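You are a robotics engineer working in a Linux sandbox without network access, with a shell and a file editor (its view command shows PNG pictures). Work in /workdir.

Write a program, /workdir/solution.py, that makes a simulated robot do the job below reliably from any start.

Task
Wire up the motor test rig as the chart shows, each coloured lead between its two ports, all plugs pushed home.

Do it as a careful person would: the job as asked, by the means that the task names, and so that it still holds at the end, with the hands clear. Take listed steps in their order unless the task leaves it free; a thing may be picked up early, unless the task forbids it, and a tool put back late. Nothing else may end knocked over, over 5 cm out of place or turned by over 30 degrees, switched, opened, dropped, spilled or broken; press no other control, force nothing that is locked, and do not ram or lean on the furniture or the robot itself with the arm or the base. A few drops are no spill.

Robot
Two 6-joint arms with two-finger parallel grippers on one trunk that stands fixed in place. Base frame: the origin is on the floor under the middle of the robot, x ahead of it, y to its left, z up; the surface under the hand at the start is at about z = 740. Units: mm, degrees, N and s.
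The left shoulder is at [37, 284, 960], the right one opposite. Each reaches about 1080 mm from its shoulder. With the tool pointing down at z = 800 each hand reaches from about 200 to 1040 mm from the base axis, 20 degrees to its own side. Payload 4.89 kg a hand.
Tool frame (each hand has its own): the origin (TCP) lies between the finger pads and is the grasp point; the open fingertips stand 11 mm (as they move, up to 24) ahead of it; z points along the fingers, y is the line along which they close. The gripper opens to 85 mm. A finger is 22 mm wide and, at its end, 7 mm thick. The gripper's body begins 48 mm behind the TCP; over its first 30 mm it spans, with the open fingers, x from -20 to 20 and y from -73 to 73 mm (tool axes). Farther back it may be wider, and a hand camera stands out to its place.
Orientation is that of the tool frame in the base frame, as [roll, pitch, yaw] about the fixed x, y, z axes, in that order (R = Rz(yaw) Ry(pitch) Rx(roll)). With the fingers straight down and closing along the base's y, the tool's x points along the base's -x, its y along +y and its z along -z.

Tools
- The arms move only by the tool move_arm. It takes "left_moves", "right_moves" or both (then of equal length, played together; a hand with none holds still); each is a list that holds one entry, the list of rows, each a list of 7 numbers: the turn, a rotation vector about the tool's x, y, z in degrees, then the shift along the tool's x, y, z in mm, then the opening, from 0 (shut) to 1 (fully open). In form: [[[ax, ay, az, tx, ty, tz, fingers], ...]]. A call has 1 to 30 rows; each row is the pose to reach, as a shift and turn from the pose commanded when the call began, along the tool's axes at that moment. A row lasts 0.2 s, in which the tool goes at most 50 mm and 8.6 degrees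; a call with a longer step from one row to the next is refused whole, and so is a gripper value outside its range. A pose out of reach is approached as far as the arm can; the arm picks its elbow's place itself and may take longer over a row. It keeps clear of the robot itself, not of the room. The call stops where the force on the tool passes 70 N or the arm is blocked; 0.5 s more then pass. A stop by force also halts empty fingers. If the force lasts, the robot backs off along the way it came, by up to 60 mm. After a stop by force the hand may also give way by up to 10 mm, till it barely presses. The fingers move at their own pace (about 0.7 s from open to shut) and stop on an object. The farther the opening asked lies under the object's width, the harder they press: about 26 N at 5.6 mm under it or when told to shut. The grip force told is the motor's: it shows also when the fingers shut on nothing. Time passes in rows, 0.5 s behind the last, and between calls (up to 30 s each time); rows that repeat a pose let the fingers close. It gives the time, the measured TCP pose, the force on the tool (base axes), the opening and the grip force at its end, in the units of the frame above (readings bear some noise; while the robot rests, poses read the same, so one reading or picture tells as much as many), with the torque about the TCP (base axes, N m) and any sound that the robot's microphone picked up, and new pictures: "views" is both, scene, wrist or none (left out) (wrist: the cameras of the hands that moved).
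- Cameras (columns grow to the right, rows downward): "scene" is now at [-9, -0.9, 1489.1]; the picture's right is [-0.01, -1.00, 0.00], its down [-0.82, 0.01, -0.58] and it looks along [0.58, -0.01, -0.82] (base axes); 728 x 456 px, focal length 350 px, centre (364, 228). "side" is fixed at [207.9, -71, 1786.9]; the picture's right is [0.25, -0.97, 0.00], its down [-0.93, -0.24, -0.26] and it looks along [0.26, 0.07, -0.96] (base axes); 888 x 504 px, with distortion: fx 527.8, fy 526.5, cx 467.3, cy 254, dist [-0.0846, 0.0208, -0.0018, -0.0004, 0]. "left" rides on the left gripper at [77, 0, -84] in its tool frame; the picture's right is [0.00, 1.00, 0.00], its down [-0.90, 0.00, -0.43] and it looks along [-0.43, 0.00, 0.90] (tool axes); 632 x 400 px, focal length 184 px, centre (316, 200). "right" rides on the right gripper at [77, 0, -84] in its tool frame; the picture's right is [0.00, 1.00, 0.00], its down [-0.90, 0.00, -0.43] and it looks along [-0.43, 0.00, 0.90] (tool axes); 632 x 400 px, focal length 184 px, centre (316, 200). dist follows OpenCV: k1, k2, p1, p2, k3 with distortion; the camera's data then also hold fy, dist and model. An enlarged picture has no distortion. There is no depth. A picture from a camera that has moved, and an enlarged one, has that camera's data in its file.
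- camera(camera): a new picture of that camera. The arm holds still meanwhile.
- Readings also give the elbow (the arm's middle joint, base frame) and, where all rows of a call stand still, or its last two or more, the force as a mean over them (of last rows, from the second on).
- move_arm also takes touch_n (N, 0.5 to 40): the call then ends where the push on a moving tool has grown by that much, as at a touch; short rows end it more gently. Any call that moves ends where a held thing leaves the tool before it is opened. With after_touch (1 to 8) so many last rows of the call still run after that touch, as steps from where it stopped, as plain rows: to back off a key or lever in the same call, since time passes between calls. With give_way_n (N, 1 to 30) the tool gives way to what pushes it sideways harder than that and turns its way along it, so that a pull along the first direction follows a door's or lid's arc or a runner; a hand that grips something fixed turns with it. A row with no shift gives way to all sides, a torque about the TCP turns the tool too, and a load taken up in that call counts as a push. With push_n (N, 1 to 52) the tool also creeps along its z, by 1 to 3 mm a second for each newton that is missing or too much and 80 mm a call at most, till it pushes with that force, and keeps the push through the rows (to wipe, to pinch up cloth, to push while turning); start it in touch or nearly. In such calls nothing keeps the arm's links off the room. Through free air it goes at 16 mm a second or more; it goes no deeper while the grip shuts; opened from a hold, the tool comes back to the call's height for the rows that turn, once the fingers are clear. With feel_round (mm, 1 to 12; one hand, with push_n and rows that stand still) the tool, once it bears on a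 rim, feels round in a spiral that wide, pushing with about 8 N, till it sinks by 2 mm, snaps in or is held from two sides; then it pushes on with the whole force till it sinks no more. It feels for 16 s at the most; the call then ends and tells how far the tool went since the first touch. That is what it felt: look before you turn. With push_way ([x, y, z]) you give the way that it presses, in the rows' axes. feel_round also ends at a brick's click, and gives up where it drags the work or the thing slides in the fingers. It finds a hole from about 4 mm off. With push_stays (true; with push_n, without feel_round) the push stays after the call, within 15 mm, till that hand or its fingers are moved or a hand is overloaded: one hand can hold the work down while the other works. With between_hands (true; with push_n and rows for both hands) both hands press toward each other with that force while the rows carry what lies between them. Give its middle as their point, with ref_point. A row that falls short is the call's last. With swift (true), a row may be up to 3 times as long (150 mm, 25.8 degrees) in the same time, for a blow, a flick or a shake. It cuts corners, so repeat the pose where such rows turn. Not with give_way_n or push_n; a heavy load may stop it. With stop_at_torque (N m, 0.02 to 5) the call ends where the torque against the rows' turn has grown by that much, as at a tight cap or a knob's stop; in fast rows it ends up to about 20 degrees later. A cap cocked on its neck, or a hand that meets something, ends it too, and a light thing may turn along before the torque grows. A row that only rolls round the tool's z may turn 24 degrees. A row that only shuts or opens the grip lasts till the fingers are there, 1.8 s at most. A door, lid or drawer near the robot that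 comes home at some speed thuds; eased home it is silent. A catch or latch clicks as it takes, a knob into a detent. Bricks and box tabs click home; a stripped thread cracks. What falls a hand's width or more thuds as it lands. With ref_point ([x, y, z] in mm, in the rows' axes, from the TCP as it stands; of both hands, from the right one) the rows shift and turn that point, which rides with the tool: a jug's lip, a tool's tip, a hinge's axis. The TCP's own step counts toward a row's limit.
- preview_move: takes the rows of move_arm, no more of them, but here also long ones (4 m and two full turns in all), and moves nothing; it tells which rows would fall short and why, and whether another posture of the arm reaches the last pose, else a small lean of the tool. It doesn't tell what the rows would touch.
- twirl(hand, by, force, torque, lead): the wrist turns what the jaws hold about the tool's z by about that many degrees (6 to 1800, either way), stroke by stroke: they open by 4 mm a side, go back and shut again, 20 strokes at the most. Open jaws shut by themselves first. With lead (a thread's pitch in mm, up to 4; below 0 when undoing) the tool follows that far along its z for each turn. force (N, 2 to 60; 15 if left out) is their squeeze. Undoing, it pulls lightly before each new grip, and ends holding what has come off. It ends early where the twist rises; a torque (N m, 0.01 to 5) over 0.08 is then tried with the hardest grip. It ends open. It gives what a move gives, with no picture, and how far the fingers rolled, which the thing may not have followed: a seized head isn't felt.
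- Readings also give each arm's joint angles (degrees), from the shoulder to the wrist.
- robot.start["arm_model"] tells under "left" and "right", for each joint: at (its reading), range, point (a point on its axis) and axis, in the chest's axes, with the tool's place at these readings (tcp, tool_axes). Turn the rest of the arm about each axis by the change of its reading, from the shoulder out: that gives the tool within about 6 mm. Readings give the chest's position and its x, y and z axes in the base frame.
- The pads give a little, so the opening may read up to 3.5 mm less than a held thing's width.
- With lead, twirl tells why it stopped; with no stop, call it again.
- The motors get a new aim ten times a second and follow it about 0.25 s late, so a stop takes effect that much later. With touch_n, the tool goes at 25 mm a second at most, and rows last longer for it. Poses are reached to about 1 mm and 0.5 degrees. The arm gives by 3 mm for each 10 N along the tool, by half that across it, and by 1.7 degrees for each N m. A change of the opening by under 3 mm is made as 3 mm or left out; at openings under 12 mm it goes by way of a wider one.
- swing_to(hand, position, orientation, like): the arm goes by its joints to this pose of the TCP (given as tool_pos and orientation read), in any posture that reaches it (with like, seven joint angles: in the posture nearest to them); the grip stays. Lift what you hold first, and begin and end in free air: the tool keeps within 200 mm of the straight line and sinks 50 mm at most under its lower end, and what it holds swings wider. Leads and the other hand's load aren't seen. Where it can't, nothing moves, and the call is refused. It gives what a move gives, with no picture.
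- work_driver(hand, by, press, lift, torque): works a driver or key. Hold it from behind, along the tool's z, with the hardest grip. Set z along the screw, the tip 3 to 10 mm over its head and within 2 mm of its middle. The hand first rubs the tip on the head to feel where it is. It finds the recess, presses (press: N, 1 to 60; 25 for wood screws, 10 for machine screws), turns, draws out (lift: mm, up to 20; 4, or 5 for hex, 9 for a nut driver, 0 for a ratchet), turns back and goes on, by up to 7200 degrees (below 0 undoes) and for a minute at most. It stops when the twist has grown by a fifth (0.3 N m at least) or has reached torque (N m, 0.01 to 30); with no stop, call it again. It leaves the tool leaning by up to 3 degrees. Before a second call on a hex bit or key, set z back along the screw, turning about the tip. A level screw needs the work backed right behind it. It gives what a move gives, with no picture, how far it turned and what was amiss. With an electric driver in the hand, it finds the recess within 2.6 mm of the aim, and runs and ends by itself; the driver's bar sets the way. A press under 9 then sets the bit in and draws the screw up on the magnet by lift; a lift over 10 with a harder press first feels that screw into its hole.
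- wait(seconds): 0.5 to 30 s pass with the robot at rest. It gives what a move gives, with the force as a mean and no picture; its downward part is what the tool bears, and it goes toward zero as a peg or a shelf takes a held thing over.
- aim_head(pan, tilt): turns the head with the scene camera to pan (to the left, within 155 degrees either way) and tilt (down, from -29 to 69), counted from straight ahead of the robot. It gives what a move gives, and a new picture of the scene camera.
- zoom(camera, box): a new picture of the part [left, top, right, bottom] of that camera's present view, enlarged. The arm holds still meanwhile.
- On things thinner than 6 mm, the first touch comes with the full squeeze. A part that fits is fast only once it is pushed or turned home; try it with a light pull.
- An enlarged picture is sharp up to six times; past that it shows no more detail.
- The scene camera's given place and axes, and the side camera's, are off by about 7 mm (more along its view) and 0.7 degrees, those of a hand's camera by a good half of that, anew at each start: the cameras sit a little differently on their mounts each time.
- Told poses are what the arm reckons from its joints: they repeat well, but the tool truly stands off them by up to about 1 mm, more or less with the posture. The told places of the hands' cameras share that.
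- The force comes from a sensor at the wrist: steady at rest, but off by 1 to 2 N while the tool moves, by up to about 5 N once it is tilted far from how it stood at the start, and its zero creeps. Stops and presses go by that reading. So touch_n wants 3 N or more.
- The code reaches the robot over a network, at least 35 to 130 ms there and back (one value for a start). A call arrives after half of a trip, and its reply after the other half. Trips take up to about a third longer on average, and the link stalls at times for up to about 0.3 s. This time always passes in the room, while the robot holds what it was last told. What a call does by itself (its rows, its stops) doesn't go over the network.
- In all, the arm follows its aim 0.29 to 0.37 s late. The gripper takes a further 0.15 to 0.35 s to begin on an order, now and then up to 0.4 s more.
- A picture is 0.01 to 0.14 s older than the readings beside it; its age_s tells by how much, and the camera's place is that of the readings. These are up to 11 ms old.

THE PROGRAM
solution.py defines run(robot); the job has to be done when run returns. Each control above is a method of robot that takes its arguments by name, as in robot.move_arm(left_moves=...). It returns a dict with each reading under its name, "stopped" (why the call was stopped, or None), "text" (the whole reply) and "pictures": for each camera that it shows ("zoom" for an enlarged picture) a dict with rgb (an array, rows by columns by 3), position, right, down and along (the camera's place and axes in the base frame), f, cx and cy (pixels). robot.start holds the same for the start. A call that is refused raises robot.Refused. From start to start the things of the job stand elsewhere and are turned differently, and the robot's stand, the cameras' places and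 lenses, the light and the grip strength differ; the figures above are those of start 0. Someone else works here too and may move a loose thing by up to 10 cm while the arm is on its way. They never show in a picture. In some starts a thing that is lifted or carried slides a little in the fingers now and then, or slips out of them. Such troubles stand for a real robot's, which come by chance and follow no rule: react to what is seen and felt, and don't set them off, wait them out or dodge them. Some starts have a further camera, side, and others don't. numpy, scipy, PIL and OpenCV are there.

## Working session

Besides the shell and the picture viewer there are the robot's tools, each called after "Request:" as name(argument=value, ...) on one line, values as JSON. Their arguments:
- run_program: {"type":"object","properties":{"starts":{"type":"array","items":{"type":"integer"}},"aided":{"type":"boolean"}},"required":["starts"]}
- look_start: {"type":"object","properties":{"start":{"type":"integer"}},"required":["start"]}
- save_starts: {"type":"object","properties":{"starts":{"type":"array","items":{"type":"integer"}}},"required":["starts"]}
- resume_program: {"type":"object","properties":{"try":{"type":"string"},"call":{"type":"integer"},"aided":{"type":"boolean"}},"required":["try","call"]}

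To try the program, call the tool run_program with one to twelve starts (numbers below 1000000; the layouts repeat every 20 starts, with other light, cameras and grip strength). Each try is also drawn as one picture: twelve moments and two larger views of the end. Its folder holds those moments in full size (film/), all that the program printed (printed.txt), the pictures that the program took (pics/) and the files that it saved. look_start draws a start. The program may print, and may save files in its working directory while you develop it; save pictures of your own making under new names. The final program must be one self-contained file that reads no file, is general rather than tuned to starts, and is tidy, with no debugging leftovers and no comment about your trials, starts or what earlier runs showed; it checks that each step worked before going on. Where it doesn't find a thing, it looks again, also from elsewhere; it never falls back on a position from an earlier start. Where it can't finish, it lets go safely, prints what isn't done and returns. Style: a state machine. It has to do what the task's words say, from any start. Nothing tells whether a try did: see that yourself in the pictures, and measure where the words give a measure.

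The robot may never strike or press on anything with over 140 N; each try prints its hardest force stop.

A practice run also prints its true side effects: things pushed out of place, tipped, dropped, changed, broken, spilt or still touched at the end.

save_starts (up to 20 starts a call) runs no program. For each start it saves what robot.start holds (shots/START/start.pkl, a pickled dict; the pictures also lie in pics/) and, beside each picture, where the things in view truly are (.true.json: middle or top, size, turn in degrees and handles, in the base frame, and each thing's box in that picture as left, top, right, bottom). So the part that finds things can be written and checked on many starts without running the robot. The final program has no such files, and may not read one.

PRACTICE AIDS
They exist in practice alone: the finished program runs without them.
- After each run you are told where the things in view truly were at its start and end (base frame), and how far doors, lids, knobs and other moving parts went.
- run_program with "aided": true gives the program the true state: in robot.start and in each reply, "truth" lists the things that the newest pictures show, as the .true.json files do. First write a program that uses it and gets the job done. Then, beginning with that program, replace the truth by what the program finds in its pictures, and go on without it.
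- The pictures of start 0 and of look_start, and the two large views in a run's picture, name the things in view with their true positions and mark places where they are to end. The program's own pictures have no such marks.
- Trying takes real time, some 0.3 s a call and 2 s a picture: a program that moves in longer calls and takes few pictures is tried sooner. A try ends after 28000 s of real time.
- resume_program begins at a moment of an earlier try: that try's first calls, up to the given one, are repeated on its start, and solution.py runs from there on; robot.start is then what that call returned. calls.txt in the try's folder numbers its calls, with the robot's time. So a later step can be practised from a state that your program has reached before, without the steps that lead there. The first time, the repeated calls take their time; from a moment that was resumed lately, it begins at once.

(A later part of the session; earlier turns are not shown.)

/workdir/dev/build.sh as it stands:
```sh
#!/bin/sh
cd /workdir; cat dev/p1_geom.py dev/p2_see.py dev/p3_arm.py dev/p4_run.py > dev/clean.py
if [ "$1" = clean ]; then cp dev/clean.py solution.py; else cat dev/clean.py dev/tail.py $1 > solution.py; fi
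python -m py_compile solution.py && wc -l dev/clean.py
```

View /workdir/out/m.png

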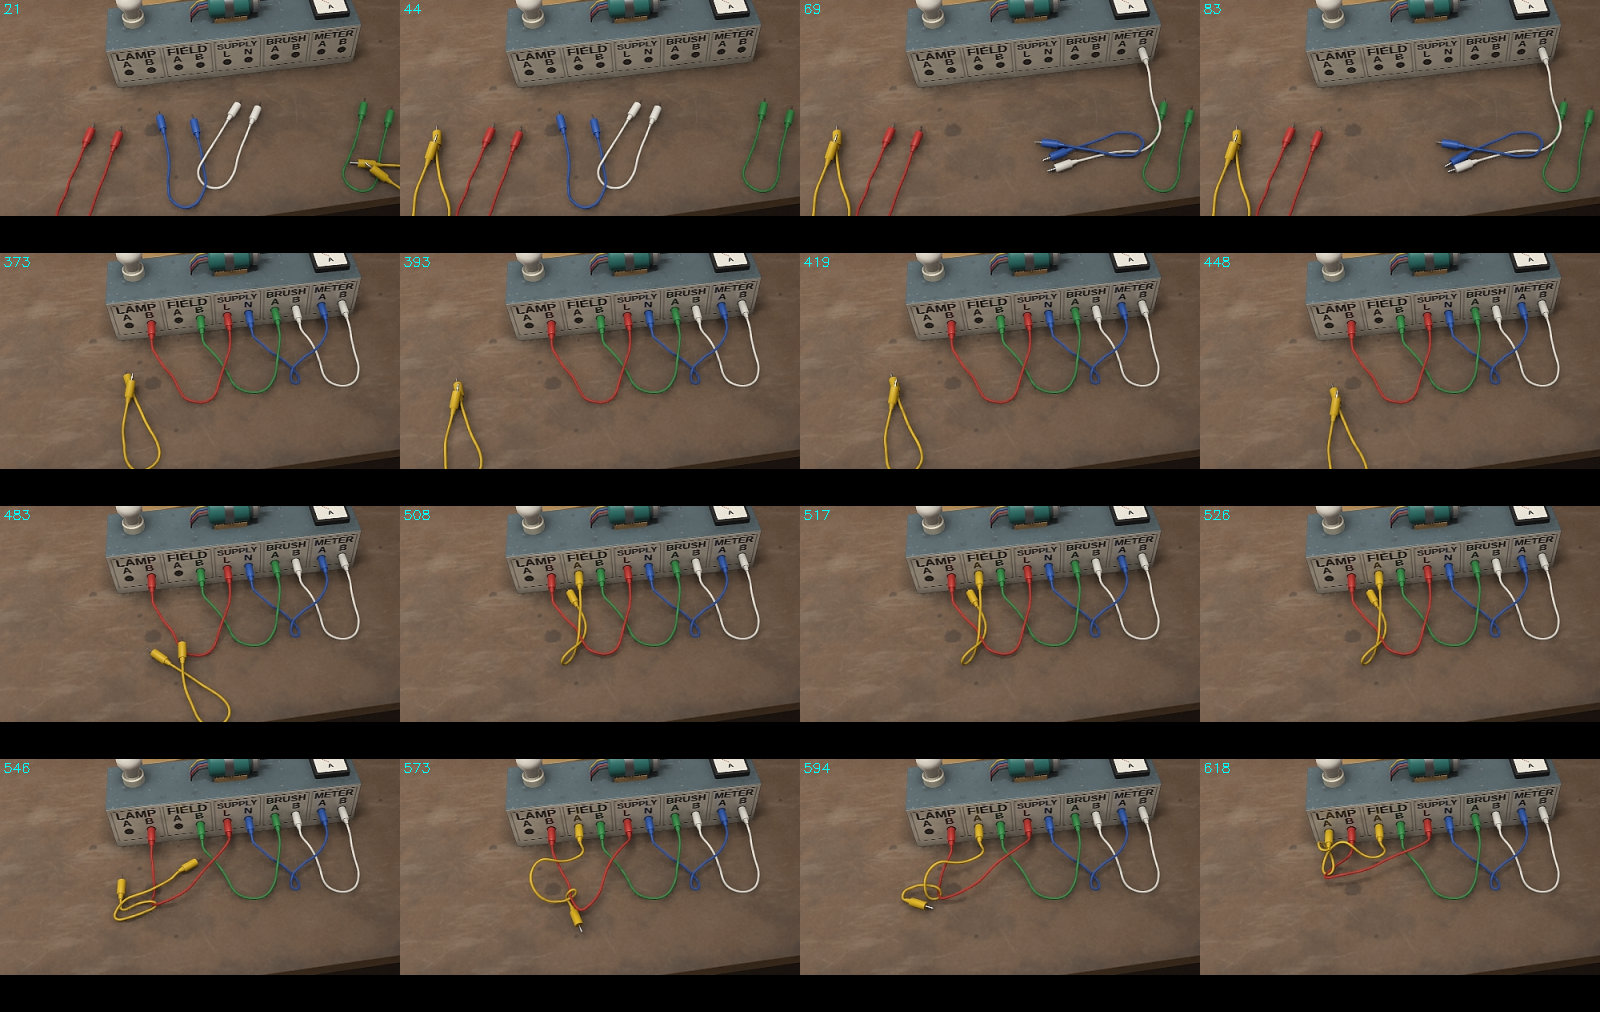

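```bash
cd /workdir; sh dev/build.sh clean; awk 'length>115{print FNR": "length}' solution.py; grep -n -i "open(\|pickle\|truth\|start [0-9]\|trial \|debug\|TODO\|time\.sleep\|import" solution.py; python - <<'E'
import ast,re,collections
src=open('/workdir/solution.py').read(); t=ast.parse(src)
names=set()
for n in ast.walk(t):
    if isinstance(n,(ast.FunctionDef,ast.ClassDef)): names.add(n.name)
    if isinstance(n,ast.Name) and isinstance(n.ctx,ast.Store): names.add(n.id)
    if isinstance(n,ast.Attribute) and isinstance(n.ctx,ast.Store): names.add(n.attr)
    if isinstance(n,ast.arg): names.add(n.arg)
print([n for n in names if len(re.findall(r'\b'+n+r'\b',src))<2])
E
sed -n 1,62p solution.py; grep -n "#" solution.py | grep -v -- "-----" | cut -c1-150
```

```text
1259 dev/clean.py
8:import itertools
9:from collections import Counter
10:from dataclasses import dataclass
11:from enum import Enum, auto
12:from functools import cached_property
14:import cv2
15:import numpy as np
16:from scipy.optimize import least_squares
17:from scipy.spatial.transform import Rotation
299:        trial = around.shifted(0, 0, change)
377:        return max((match_lettering(view, trial, band, margin) for trial in trials),
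['search', 'insert', 'inspect', 'unplug', 'carry', 'calibrate', 'check', 'plan', 'align']
"""Wires the motor test rig as its chart shows.

The head camera finds the rig, reads the chart and maps the leads.  The leads
are wired from the rig's right end to its left, one plug at a time, each drawn
in from the left so that its second plug trails on open table.  The hand
cameras guide every grasp and every plug to its port.  Units: mm, degrees, N.
"""
import itertools
from collections import Counter
from dataclasses import dataclass
from enum import Enum, auto
from functools import cached_property

import cv2
import numpy as np
from scipy.optimize import least_squares
from scipy.spatial.transform import Rotation

UP = np.array([0.0, 0.0, 1.0])
TABLE_Z = 740.0
COLOURS = ("red", "green", "blue", "yellow", "white")

# The chart's inks against its paper: the logarithms of red and of blue over green.
INKS = {"red": (1.22, -0.06), "green": (-1.0, -0.62), "blue": (-0.65, 0.69), "yellow": (0.18, -1.68)}

# The rig.  Its own axes: s along the panel to the left, d out of the panel.
RIG_HALF, RIG_DEPTH, RIG_TOP, RIG_PEAK = 230.0, 110.0, TABLE_Z + 105, TABLE_Z + 180
PORT_S = np.array([200.0, 160, 110, 70, 20, -20, -70, -110, -160, -200])
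PORT_Z, PORT_RADIUS = TABLE_Z + 42.5, 8.0
LOOP_DEPTH, NEAR_EDGE = 185.0, 220.0

# A plug, measured along its axis from the middle of its barrel.
BARREL_HALF, BARREL_RADIUS, PIN_LENGTH, BOOT_END = 15.0, 6.5, 14.0, -24.3
PIN_TIP = BARREL_HALF + PIN_LENGTH
LYING_Z = TABLE_Z + BARREL_RADIUS

# The hands.
FULL_OPENING, FINGER_TIP, FINGER_HALF, FINGER_THICK = 85.0, 24.0, 11.0, 7.0
HAND_CAMERA = np.array([77.0, 0.0, -84.0])
FINGERS_DOWN = np.diag([-1.0, 1.0, -1.0])
LEAN, MAX_HEADING, ROW_TIME = 15.0, 120.0, 0.2
GRIP_BACK, TIP_CLEARANCE, HOVER = 2.5, 1.0, 60.0
SAFE_Z, FLYING_Z = RIG_PEAK + 50, LYING_Z + 370
REACH, FLYING_REACH = 860.0, 800.0

# Zoom boxes of a hand camera.
PANEL_BOX, TABLE_BOX, BELOW_BOX = (126, 20, 506, 260), (136, 60, 496, 288), (166, 70, 466, 260)
HELD_BOX, AHEAD_BOX = (246, 180, 386, 270), (216, 150, 416, 276)

# Least scores of fits.
LYING_SCORE, HEAP_SCORE, HELD_SCORE, SEATED_SCORE = 0.62, 0.4, 0.63, 0.6

# A plug that stands out by more than HOME_GAP is not home; a grasp dearer than MAX_COST is not tried.
HOME_GAP, MAX_COST = 2.0, 3.0

# Trying again.
HEAD_ANGLES = ((0, 50), (0, 44), (15, 48), (-15, 48))
MAX_SURVEYS, MAX_PRESSES, MAX_SETBACKS = 6, 4, 60
MAX_JOBS_A_LEAD, JOBS_BEFORE_UNPLUGGING, JOBS_A_VAIN_SEARCH = 30, 5, 3


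# ---------------------------------------------------------------- geometry
23:# The chart's inks against its paper: the logarithms of red and of blue over green.
26:# The rig.  Its own axes: s along the panel to the left, d out of the panel.
32:# A plug, measured along its axis from the middle of its barrel.
37:# The hands.
46:# Zoom boxes of a hand camera.
50:# Least scores of fits.
53:# A plug that stands out by more than HOME_GAP is not home; a grasp dearer than MAX_COST is not tried.
56:# Trying again.
516:    # Shaded by the hand, a white plug is no brighter than the table, only paler.
615:        # Under a load the arm gives, and only then does its aim differ from its reading.
689:# Where to pinch: (along the plug, turn of the hand, opening, cost).
691:# How to set the jaws there: (more opening, shift aside, skew, cost).
783:        self.loose = {}         # colour: the plugs that lie on the table
784:        self.seated = {}        # port: how far its plug stands out
785:        self.home = set()       # the ports whose plugs were felt or heard to go home
786:        self.failed = []        # where grasps have failed
787:        self.leans = {}         # colour: the lean that suits a plug whose cord holds its nose up
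1120:                arm.opening += 26       # a finger that opens on a thing rolls it out of the way
```

Request:
run_program(starts=[300,301,302,303,304,305,306,307,308,309])

```text
start 300: the program ran to its end; ended at 530 s after 313 calls; force stops 0; side effects: none; picture: runs/029_start300/film.png
truly, at the start (base frame, mm): yellow test lead middle [358.0, -163.0, 743.0]; yellow plug middle [447.0, -112.0, 747.0], turned -74.0 degrees; yellow plug middle [461.0, -160.0, 747.0], turned -74.0 degrees; red test lead middle [338.0, 154.0, 743.0]; red plug middle [425.0, 207.0, 747.0], turned -73.0 degrees; red plug middle [440.0, 159.0, 747.0], turned -73.0 degrees; green test lead middle [504.0, -318.0, 743.0]; green plug middle [593.0, -267.0, 747.0], turned -74.0 degrees; green plug middle [606.0, -315.0, 747.0], turned -74.0 degrees; blue test lead middle [409.0, 90.0, 743.0]; blue plug middle [507.0, 119.0, 747.0], turned -88.0 degrees; blue plug middle [509.0, 69.0, 747.0], turned -88.0 degrees; white test lead middle [378.0, -66.0, 743.0]; white plug middle [468.0, -19.0, 747.0], turned -77.0 degrees; white plug middle [480.0, -67.0, 747.0], turned -77.0 degrees; motor test rig middle [619.0, 2.0, 830.0], turned -92.0 degrees
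truly, at the end (base frame, mm): yellow test lead middle [463.0, 156.0, 761.0]; yellow plug middle [559.0, 204.0, 782.0], turned -92.0 degrees; yellow plug middle [556.0, 114.0, 782.0], turned -92.0 degrees; red test lead middle [464.0, 95.0, 762.0]; red plug middle [558.0, 164.0, 782.0], turned -92.0 degrees; red plug middle [553.0, 24.0, 782.0], turned -92.0 degrees; green test lead middle [462.0, 3.0, 761.0]; green plug middle [555.0, 74.0, 782.0], turned -92.0 degrees; green plug middle [550.0, -66.0, 782.0], turned -92.0 degrees; blue test lead middle [459.0, -85.0, 761.0]; blue plug middle [552.0, -16.0, 782.0], turned -92.0 degrees; blue plug middle [547.0, -156.0, 782.0], turned -92.0 degrees; white test lead middle [453.0, -156.0, 760.0]; white plug middle [549.0, -106.0, 782.0], turned -92.0 degrees; white plug middle [545.0, -196.0, 782.0], turned -92.0 degrees
INSPECT: the white plug sits askew in the fingers
All five leads are wired and pushed home.

start 301: the program ran to its end; ended at 528 s after 311 calls; force stops 0; side effects: none; picture: runs/029_start301/film.png
truly, at the start (base frame, mm): yellow test lead middle [445.0, -106.0, 743.0]; yellow plug middle [540.0, -69.0, 747.0], turned -82.0 degrees; yellow plug middle [547.0, -118.0, 747.0], turned -83.0 degrees; red test lead middle [469.0, 298.0, 743.0]; red plug middle [569.0, 320.0, 747.0], turned -92.0 degrees; red plug middle [567.0, 270.0, 747.0], turned -92.0 degrees; green test lead middle [429.0, -232.0, 743.0]; green plug middle [507.0, -165.0, 747.0], turned -64.0 degrees; green plug middle [529.0, -210.0, 747.0], turned -64.0 degrees; blue test lead middle [470.0, 168.0, 743.0]; blue plug middle [569.0, 190.0, 747.0], turned -92.0 degrees; blue plug middle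 [568.0, 140.0, 747.0], turned -92.0 degrees; white test lead middle [449.0, 52.0, 743.0]; white plug middle [550.0, 66.0, 747.0], turned -97.0 degrees; white plug middle [544.0, 16.0, 747.0], turned -97.0 degrees; wiring chart middle [877.0, 166.0, 890.0], turned -79.0 degrees
truly, at the end (base frame, mm): yellow test lead middle [532.0, 151.0, 761.0]; yellow plug middle [627.0, 204.0, 782.0], turned -90.0 degrees; yellow plug middle [627.0, 114.0, 782.0], turned -90.0 degrees; red test lead middle [535.0, 91.0, 762.0]; red plug middle [627.0, 163.0, 782.0], turned -90.0 degrees; red plug middle [627.0, 24.0, 782.0], turned -90.0 degrees; green test lead middle [537.0, -1.0, 761.0]; green plug middle [627.0, 73.0, 782.0], turned -90.0 degrees; green plug middle [627.0, -67.0, 782.0], turned -90.0 degrees; blue test lead middle [537.0, -90.0, 761.0]; blue plug middle [627.0, -17.0, 782.0], turned -90.0 degrees; blue plug middle [628.0, -156.0, 782.0], turned -90.0 degrees; white test lead middle [533.0, -156.0, 760.0]; white plug middle [627.0, -107.0, 782.0], turned -90.0 degrees; white plug middle [628.0, -197.0, 782.0], turned -90.0 degrees
All five leads are wired and pushed home.

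start 302: the program ran to its end; ended at 513 s after 308 calls; force stops 0; side effects: none; picture: runs/029_start302/film.png
truly, at the start (base frame, mm): yellow test lead middle [405.0, -89.0, 743.0]; yellow plug middle [503.0, -59.0, 747.0], turned -87.0 degrees; yellow plug middle [506.0, -109.0, 747.0], turned -87.0 degrees; red test lead middle [443.0, 267.0, 743.0]; red plug middle [546.0, 270.0, 747.0], turned -103.0 degrees; red plug middle [535.0, 221.0, 747.0], turned -103.0 degrees; green test lead middle [460.0, -188.0, 743.0]; green plug middle [552.0, -144.0, 747.0], turned -79.0 degrees; green plug middle [562.0, -193.0, 747.0], turned -79.0 degrees; blue test lead middle [391.0, 164.0, 743.0]; blue plug middle [493.0, 168.0, 747.0], turned -102.0 degrees; blue plug middle [483.0, 119.0, 747.0], turned -102.0 degrees; white test lead middle [429.0, -15.0, 743.0]; white plug middle [520.0, 33.0, 747.0], turned -77.0 degrees; white plug middle [531.0, -16.0, 747.0], turned -77.0 degrees; motor test rig middle [681.0, 44.0, 830.0], turned -81.0 degrees
truly, at the end (base frame, mm): yellow test lead middle [498.0, 164.0, 761.0]; yellow plug middle [584.0, 231.0, 782.0], turned -81.0 degrees; yellow plug middle [598.0, 142.0, 782.0], turned -81.0 degrees; red test lead middle [511.0, 106.0, 762.0]; red plug middle [590.0, 192.0, 782.0], turned -81.0 degrees; red plug middle [612.0, 53.0, 782.0], turned -81.0 degrees; green test lead middle [527.0, 15.0, 761.0]; green plug middle [604.0, 103.0, 782.0], turned -81.0 degrees; green plug middle [626.0, -36.0, 782.0], turned -81.0 degrees; blue test lead middle [540.0, -73.0, 761.0]; blue plug middle [618.0, 14.0, 782.0], turned -81.0 degrees; blue plug middle [640.0, -124.0, 782.0], turned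 -81.0 degrees; white test lead middle [546.0, -138.0, 762.0]; white plug middle [632.0, -75.0, 782.0], turned -81.0 degrees; white plug middle [646.0, -164.0, 782.0], turned -81.0 degrees
All five leads are wired and pushed home.

start 303: the program ran to its end; ended at 491 s after 290 calls; force stops 0; side effects: none; picture: runs/029_start303/film.png
truly, at the start (base frame, mm): yellow test lead middle [501.0, -223.0, 743.0]; yellow plug middle [583.0, -163.0, 747.0], turned -68.0 degrees; yellow plug middle [602.0, -209.0, 747.0], turned -68.0 degrees; red test lead middle [369.0, 107.0, 742.0]; red plug middle [472.0, 109.0, 747.0], turned -103.0 degrees; red plug middle [460.0, 60.0, 747.0], turned -103.0 degrees; green test lead middle [532.0, -317.0, 743.0]; green plug middle [633.0, -303.0, 747.0], turned -96.0 degrees; green plug middle [627.0, -353.0, 747.0], turned -96.0 degrees; blue test lead middle [494.0, 30.0, 743.0]; blue plug middle [586.0, 78.0, 747.0], turned -83.0 degrees; blue plug middle [593.0, 29.0, 747.0], turned -83.0 degrees; white test lead middle [478.0, -85.0, 743.0]; white plug middle [574.0, -48.0, 747.0], turned -83.0 degrees; white plug middle [580.0, -98.0, 747.0], turned -83.0 degrees; motor test rig middle [731.0, -56.0, 830.0], turned -81.0 degrees
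truly, at the end (base frame, mm): yellow test lead middle [547.0, 68.0, 762.0]; yellow plug middle [634.0, 131.0, 782.0], turned -81.0 degrees; yellow plug middle [648.0, 42.0, 782.0], turned -81.0 degrees; red test lead middle [561.0, 5.0, 762.0]; red plug middle [640.0, 91.0, 782.0], turned -81.0 degrees; red plug middle [662.0, -47.0, 782.0], turned -81.0 degrees; green test lead middle [577.0, -86.0, 761.0]; green plug middle [654.0, 3.0, 782.0], turned -81.0 degrees; green plug middle [676.0, -136.0, 782.0], turned -81.0 degrees; blue test lead middle [591.0, -176.0, 762.0]; blue plug middle [668.0, -86.0, 782.0], turned -81.0 degrees; blue plug middle [690.0, -224.0, 782.0], turned -81.0 degrees; white test lead middle [597.0, -240.0, 760.0]; white plug middle [682.0, -175.0, 782.0], turned -81.0 degrees; white plug middle [696.0, -264.0, 782.0], turned -81.0 degrees
All five leads are wired and pushed home.

start 304: the program ran to its end; ended at 490 s after 303 calls; force stops 0; side effects: none; picture: runs/029_start304/film.png
truly, at the start (base frame, mm): yellow test lead middle [437.0, -98.0, 743.0]; yellow plug middle [532.0, -59.0, 747.0], turned -82.0 degrees; yellow plug middle [539.0, -109.0, 747.0], turned -82.0 degrees; red test lead middle [379.0, 247.0, 743.0]; red plug middle [481.0, 246.0, 747.0], turned -105.0 degrees; red plug middle [468.0, 197.0, 747.0], turned -105.0 degrees; green test lead middle [453.0, -234.0, 743.0]; green plug middle [549.0, -198.0, 747.0], turned -83.0 degrees; green plug middle [554.0, -247.0, 747.0], turned -83.0 degrees; blue test lead middle [420.0, 126.0, 743.0]; blue plug middle [521.0, 144.0, 747.0], turned -94.0 degrees; blue plug middle [517.0, 94.0, 747.0], turned -94.0 degrees; white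 test lead middle [428.0, 51.0, 743.0]; white plug middle [530.0, 47.0, 747.0], turned -107.0 degrees; white plug middle [516.0, -1.0, 747.0], turned -107.0 degrees; motor test rig middle [681.0, 44.0, 830.0], turned -81.0 degrees
truly, at the end (base frame, mm): yellow test lead middle [498.0, 166.0, 761.0]; yellow plug middle [584.0, 231.0, 782.0], turned -81.0 degrees; yellow plug middle [598.0, 142.0, 782.0], turned -81.0 degrees; red test lead middle [511.0, 106.0, 762.0]; red plug middle [590.0, 191.0, 782.0], turned -81.0 degrees; red plug middle [612.0, 53.0, 782.0], turned -81.0 degrees; green test lead middle [526.0, 15.0, 761.0]; green plug middle [604.0, 103.0, 782.0], turned -81.0 degrees; green plug middle [626.0, -36.0, 782.0], turned -81.0 degrees; blue test lead middle [540.0, -72.0, 761.0]; blue plug middle [618.0, 14.0, 782.0], turned -81.0 degrees; blue plug middle [640.0, -124.0, 782.0], turned -81.0 degrees; white test lead middle [548.0, -142.0, 760.0]; white plug middle [632.0, -75.0, 782.0], turned -81.0 degrees; white plug middle [646.0, -164.0, 782.0], turned -81.0 degrees
CARRY: the right arm stopped short (stopped in row 7 (right hand): the held thing left the tool; the commanded pose is now the measured one)
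All five leads are wired and pushed home.

start 305: the program ran to its end; ended at 488 s after 288 calls; force stops 0; side effects: none; picture: runs/029_start305/film.png
truly, at the start (base frame, mm): yellow test lead middle [518.0, -171.0, 743.0]; yellow plug middle [602.0, -112.0, 747.0], turned -69.0 degrees; yellow plug middle [620.0, -159.0, 747.0], turned -69.0 degrees; red test lead middle [446.0, 159.0, 743.0]; red plug middle [542.0, 194.0, 747.0], turned -84.0 degrees; red plug middle [548.0, 144.0, 747.0], turned -84.0 degrees; green test lead middle [575.0, -314.0, 743.0]; green plug middle [658.0, -254.0, 747.0], turned -69.0 degrees; green plug middle [676.0, -301.0, 747.0], turned -69.0 degrees; blue test lead middle [541.0, 107.0, 743.0]; blue plug middle [646.0, 104.0, 747.0], turned -114.0 degrees; blue plug middle [625.0, 58.0, 747.0], turned -114.0 degrees; white test lead middle [547.0, -41.0, 743.0]; white plug middle [642.0, -1.0, 747.0], turned -82.0 degrees; white plug middle [649.0, -51.0, 747.0], turned -82.0 degrees
truly, at the end (base frame, mm): yellow test lead middle [598.0, 116.0, 761.0]; yellow plug middle [684.0, 181.0, 782.0], turned -81.0 degrees; yellow plug middle [698.0, 92.0, 782.0], turned -81.0 degrees; red test lead middle [611.0, 55.0, 762.0]; red plug middle [690.0, 142.0, 782.0], turned -81.0 degrees; red plug middle [712.0, 3.0, 782.0], turned -81.0 degrees; green test lead middle [626.0, -35.0, 761.0]; green plug middle [704.0, 53.0, 782.0], turned -81.0 degrees; green plug middle [726.0, -86.0, 782.0], turned -81.0 degrees; blue test lead middle [642.0, -128.0, 761.0]; blue plug middle [718.0, -36.0, 782.0], turned -81.0 degrees; blue plug middle [740.0, -174.0, 782.0], turned -81.0 degrees; white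 test lead middle [648.0, -193.0, 760.0]; white plug middle [732.0, -125.0, 782.0], turned -81.0 degrees; white plug middle [746.0, -214.0, 782.0], turned -81.0 degrees
All five leads are wired and pushed home.

start 306: the program ran to its end; ended at 460 s after 289 calls; force stops 0; side effects: none; picture: runs/029_start306/film.png
truly, at the start (base frame, mm): yellow test lead middle [385.0, -170.0, 743.0]; yellow plug middle [483.0, -138.0, 747.0], turned -86.0 degrees; yellow plug middle [486.0, -188.0, 747.0], turned -86.0 degrees; red test lead middle [382.0, 52.0, 745.0]; red plug middle [444.0, 133.0, 747.0], turned -50.0 degrees; red plug middle [472.0, 100.0, 747.0], turned -49.0 degrees; green test lead middle [417.0, -358.0, 743.0]; green plug middle [483.0, -279.0, 747.0], turned -54.0 degrees; green plug middle [512.0, -320.0, 747.0], turned -54.0 degrees; blue test lead middle [344.0, 27.0, 744.0]; blue plug middle [444.0, 52.0, 747.0], turned -88.0 degrees; blue plug middle [441.0, -13.0, 747.0], turned -101.0 degrees; white test lead middle [394.0, -61.0, 743.0]; white plug middle [494.0, -39.0, 747.0], turned -92.0 degrees; white plug middle [492.0, -89.0, 747.0], turned -92.0 degrees; motor test rig middle [634.0, -40.0, 830.0], turned -84.0 degrees
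truly, at the end (base frame, mm): yellow test lead middle [457.0, 90.0, 761.0]; yellow plug middle [546.0, 151.0, 782.0], turned -84.0 degrees; yellow plug middle [556.0, 62.0, 782.0], turned -84.0 degrees; red test lead middle [468.0, 29.0, 761.0]; red plug middle [550.0, 111.0, 782.0], turned -84.0 degrees; red plug middle [566.0, -28.0, 782.0], turned -84.0 degrees; green test lead middle [478.0, -61.0, 760.0]; green plug middle [560.0, 22.0, 782.0], turned -84.0 degrees; green plug middle [575.0, -117.0, 782.0], turned -84.0 degrees; blue test lead middle [489.0, -152.0, 761.0]; blue plug middle [570.0, -68.0, 782.0], turned -84.0 degrees; blue plug middle [585.0, -207.0, 782.0], turned -84.0 degrees; white test lead middle [490.0, -215.0, 761.0]; white plug middle [580.0, -157.0, 782.0], turned -84.0 degrees; white plug middle [589.0, -246.0, 782.0], turned -84.0 degrees
All five leads are wired and pushed home.

start 307: the program ran to its end; ended at 469 s after 289 calls; force stops 0; side effects: none; picture: runs/029_start307/film.png
truly, at the start (base frame, mm): yellow test lead middle [520.0, -80.0, 743.0]; yellow plug middle [614.0, -40.0, 747.0], turned -81.0 degrees; yellow plug middle [622.0, -89.0, 747.0], turned -81.0 degrees; red test lead middle [546.0, 338.0, 743.0]; red plug middle [649.0, 332.0, 747.0], turned -107.0 degrees; red plug middle [634.0, 284.0, 747.0], turned -107.0 degrees; green test lead middle [571.0, -192.0, 743.0]; green plug middle [673.0, -188.0, 747.0], turned -102.0 degrees; green plug middle [663.0, -237.0, 747.0], turned -102.0 degrees; blue test lead middle [544.0, 189.0, 743.0]; blue plug middle [646.0, 199.0, 747.0], turned -99.0 degrees; blue plug middle [638.0, 150.0, 747.0], turned -99.0 degrees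; white test lead middle [544.0, 29.0, 743.0]; white plug middle [637.0, 71.0, 747.0], turned -80.0 degrees; white plug middle [646.0, 22.0, 747.0], turned -80.0 degrees; motor test rig middle [781.0, 44.0, 830.0], turned -81.0 degrees
truly, at the end (base frame, mm): yellow test lead middle [598.0, 165.0, 761.0]; yellow plug middle [684.0, 231.0, 782.0], turned -81.0 degrees; yellow plug middle [698.0, 142.0, 782.0], turned -81.0 degrees; red test lead middle [611.0, 106.0, 762.0]; red plug middle [690.0, 191.0, 782.0], turned -81.0 degrees; red plug middle [712.0, 53.0, 782.0], turned -81.0 degrees; green test lead middle [626.0, 16.0, 761.0]; green plug middle [704.0, 103.0, 782.0], turned -81.0 degrees; green plug middle [726.0, -36.0, 782.0], turned -81.0 degrees; blue test lead middle [640.0, -72.0, 761.0]; blue plug middle [718.0, 14.0, 782.0], turned -81.0 degrees; blue plug middle [740.0, -125.0, 782.0], turned -81.0 degrees; white test lead middle [647.0, -140.0, 760.0]; white plug middle [732.0, -75.0, 782.0], turned -81.0 degrees; white plug middle [746.0, -164.0, 782.0], turned -81.0 degrees
All five leads are wired and pushed home.

start 308: the program ran to its end; ended at 470 s after 289 calls; force stops 0; side effects: none; picture: runs/029_start308/film.png
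truly, at the start (base frame, mm): yellow test lead middle [455.0, -112.0, 743.0]; yellow plug middle [538.0, -52.0, 747.0], turned -68.0 degrees; yellow plug middle [556.0, -98.0, 747.0], turned -68.0 degrees; red test lead middle [395.0, 279.0, 743.0]; red plug middle [498.0, 271.0, 747.0], turned -109.0 degrees; red plug middle [481.0, 223.0, 747.0], turned -109.0 degrees; green test lead middle [528.0, -299.0, 743.0]; green plug middle [595.0, -222.0, 747.0], turned -55.0 degrees; green plug middle [623.0, -263.0, 747.0], turned -55.0 degrees; blue test lead middle [396.0, 93.0, 743.0]; blue plug middle [484.0, 145.0, 747.0], turned -73.0 degrees; blue plug middle [498.0, 97.0, 747.0], turned -73.0 degrees; white test lead middle [456.0, -28.0, 743.0]; white plug middle [529.0, 43.0, 747.0], turned -60.0 degrees; white plug middle [554.0, 0.0, 747.0], turned -60.0 degrees; motor test rig middle [684.0, 56.0, 830.0], turned -85.0 degrees
truly, at the end (base frame, mm): yellow test lead middle [510.0, 192.0, 761.0]; yellow plug middle [601.0, 250.0, 782.0], turned -85.0 degrees; yellow plug middle [608.0, 160.0, 782.0], turned -86.0 degrees; red test lead middle [519.0, 131.0, 762.0]; red plug middle [604.0, 210.0, 782.0], turned -85.0 degrees; red plug middle [616.0, 71.0, 782.0], turned -85.0 degrees; green test lead middle [528.0, 38.0, 761.0]; green plug middle [612.0, 120.0, 782.0], turned -85.0 degrees; green plug middle [623.0, -19.0, 782.0], turned -85.0 degrees; blue test lead middle [535.0, -50.0, 761.0]; blue plug middle [619.0, 31.0, 782.0], turned -85.0 degrees; blue plug middle [631.0, -109.0, 782.0], turned -85.0 degrees; white test lead middle [537.0, -118.0, 760.0]; white plug middle [627.0, -59.0, 782.0], turned -85.0 degrees; white plug middle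 [634.0, -149.0, 782.0], turned -85.0 degrees
All five leads are wired and pushed home.

start 309: the program ran to its end; ended at 529 s after 318 calls; force stops 0; side effects: none; picture: runs/029_start309/film.png
truly, at the start (base frame, mm): yellow test lead middle [437.0, -69.0, 743.0]; yellow plug middle [534.0, -37.0, 747.0], turned -86.0 degrees; yellow plug middle [538.0, -87.0, 747.0], turned -86.0 degrees; red test lead middle [396.0, 226.0, 743.0]; red plug middle [496.0, 251.0, 747.0], turned -90.0 degrees; red plug middle [496.0, 201.0, 747.0], turned -90.0 degrees; green test lead middle [573.0, -198.0, 743.0]; green plug middle [675.0, -211.0, 747.0], turned -112.0 degrees; green plug middle [656.0, -258.0, 747.0], turned -112.0 degrees; blue test lead middle [453.0, 143.0, 743.0]; blue plug middle [555.0, 148.0, 747.0], turned -102.0 degrees; blue plug middle [545.0, 99.0, 747.0], turned -102.0 degrees; white test lead middle [434.0, 31.0, 743.0]; white plug middle [535.0, 46.0, 747.0], turned -96.0 degrees; white plug middle [529.0, -4.0, 747.0], turned -96.0 degrees; motor test rig middle [688.0, 57.0, 830.0], turned -84.0 degrees
truly, at the end (base frame, mm): yellow test lead middle [511.0, 187.0, 761.0]; yellow plug middle [600.0, 249.0, 782.0], turned -84.0 degrees; yellow plug middle [610.0, 159.0, 782.0], turned -84.0 degrees; red test lead middle [521.0, 127.0, 762.0]; red plug middle [604.0, 209.0, 782.0], turned -84.0 degrees; red plug middle [620.0, 70.0, 782.0], turned -84.0 degrees; green test lead middle [533.0, 34.0, 761.0]; green plug middle [614.0, 119.0, 782.0], turned -84.0 degrees; green plug middle [630.0, -20.0, 782.0], turned -84.0 degrees; blue test lead middle [543.0, -54.0, 761.0]; blue plug middle [624.0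, 30.0, 782.0], turned -84.0 degrees; blue plug middle [640.0, -109.0, 782.0], turned -84.0 degrees; white test lead middle [547.0, -123.0, 760.0]; white plug middle [634.0, -59.0, 782.0], turned -84.0 degrees; white plug middle [644.0, -149.0, 782.0], turned -83.0 degrees
INSERT: the blue plug did not find its port
All five leads are wired and pushed home.
```

```bash
cd /workdir && cp solution.py dev/final_029.py; ls runs/029_start309 runs/029_start309/film | head -40; ls runs/029_start309/pics | wc -l; cat runs/029_start309/printed.txt
```

```text
runs/029_start309:
calls.txt
film
film.png
pics
printed.txt
solution.py

runs/029_start309/film:
00_0s.png
01_19s.png
02_45s.png
03_79s.png
04_105s.png
05_138s.png
06_173s.png
07_214s.png
08_268s.png
09_358s.png
10_445s.png
11_529s.png
152
INSERT: the blue plug did not find its port
All five leads are wired and pushed home.
```

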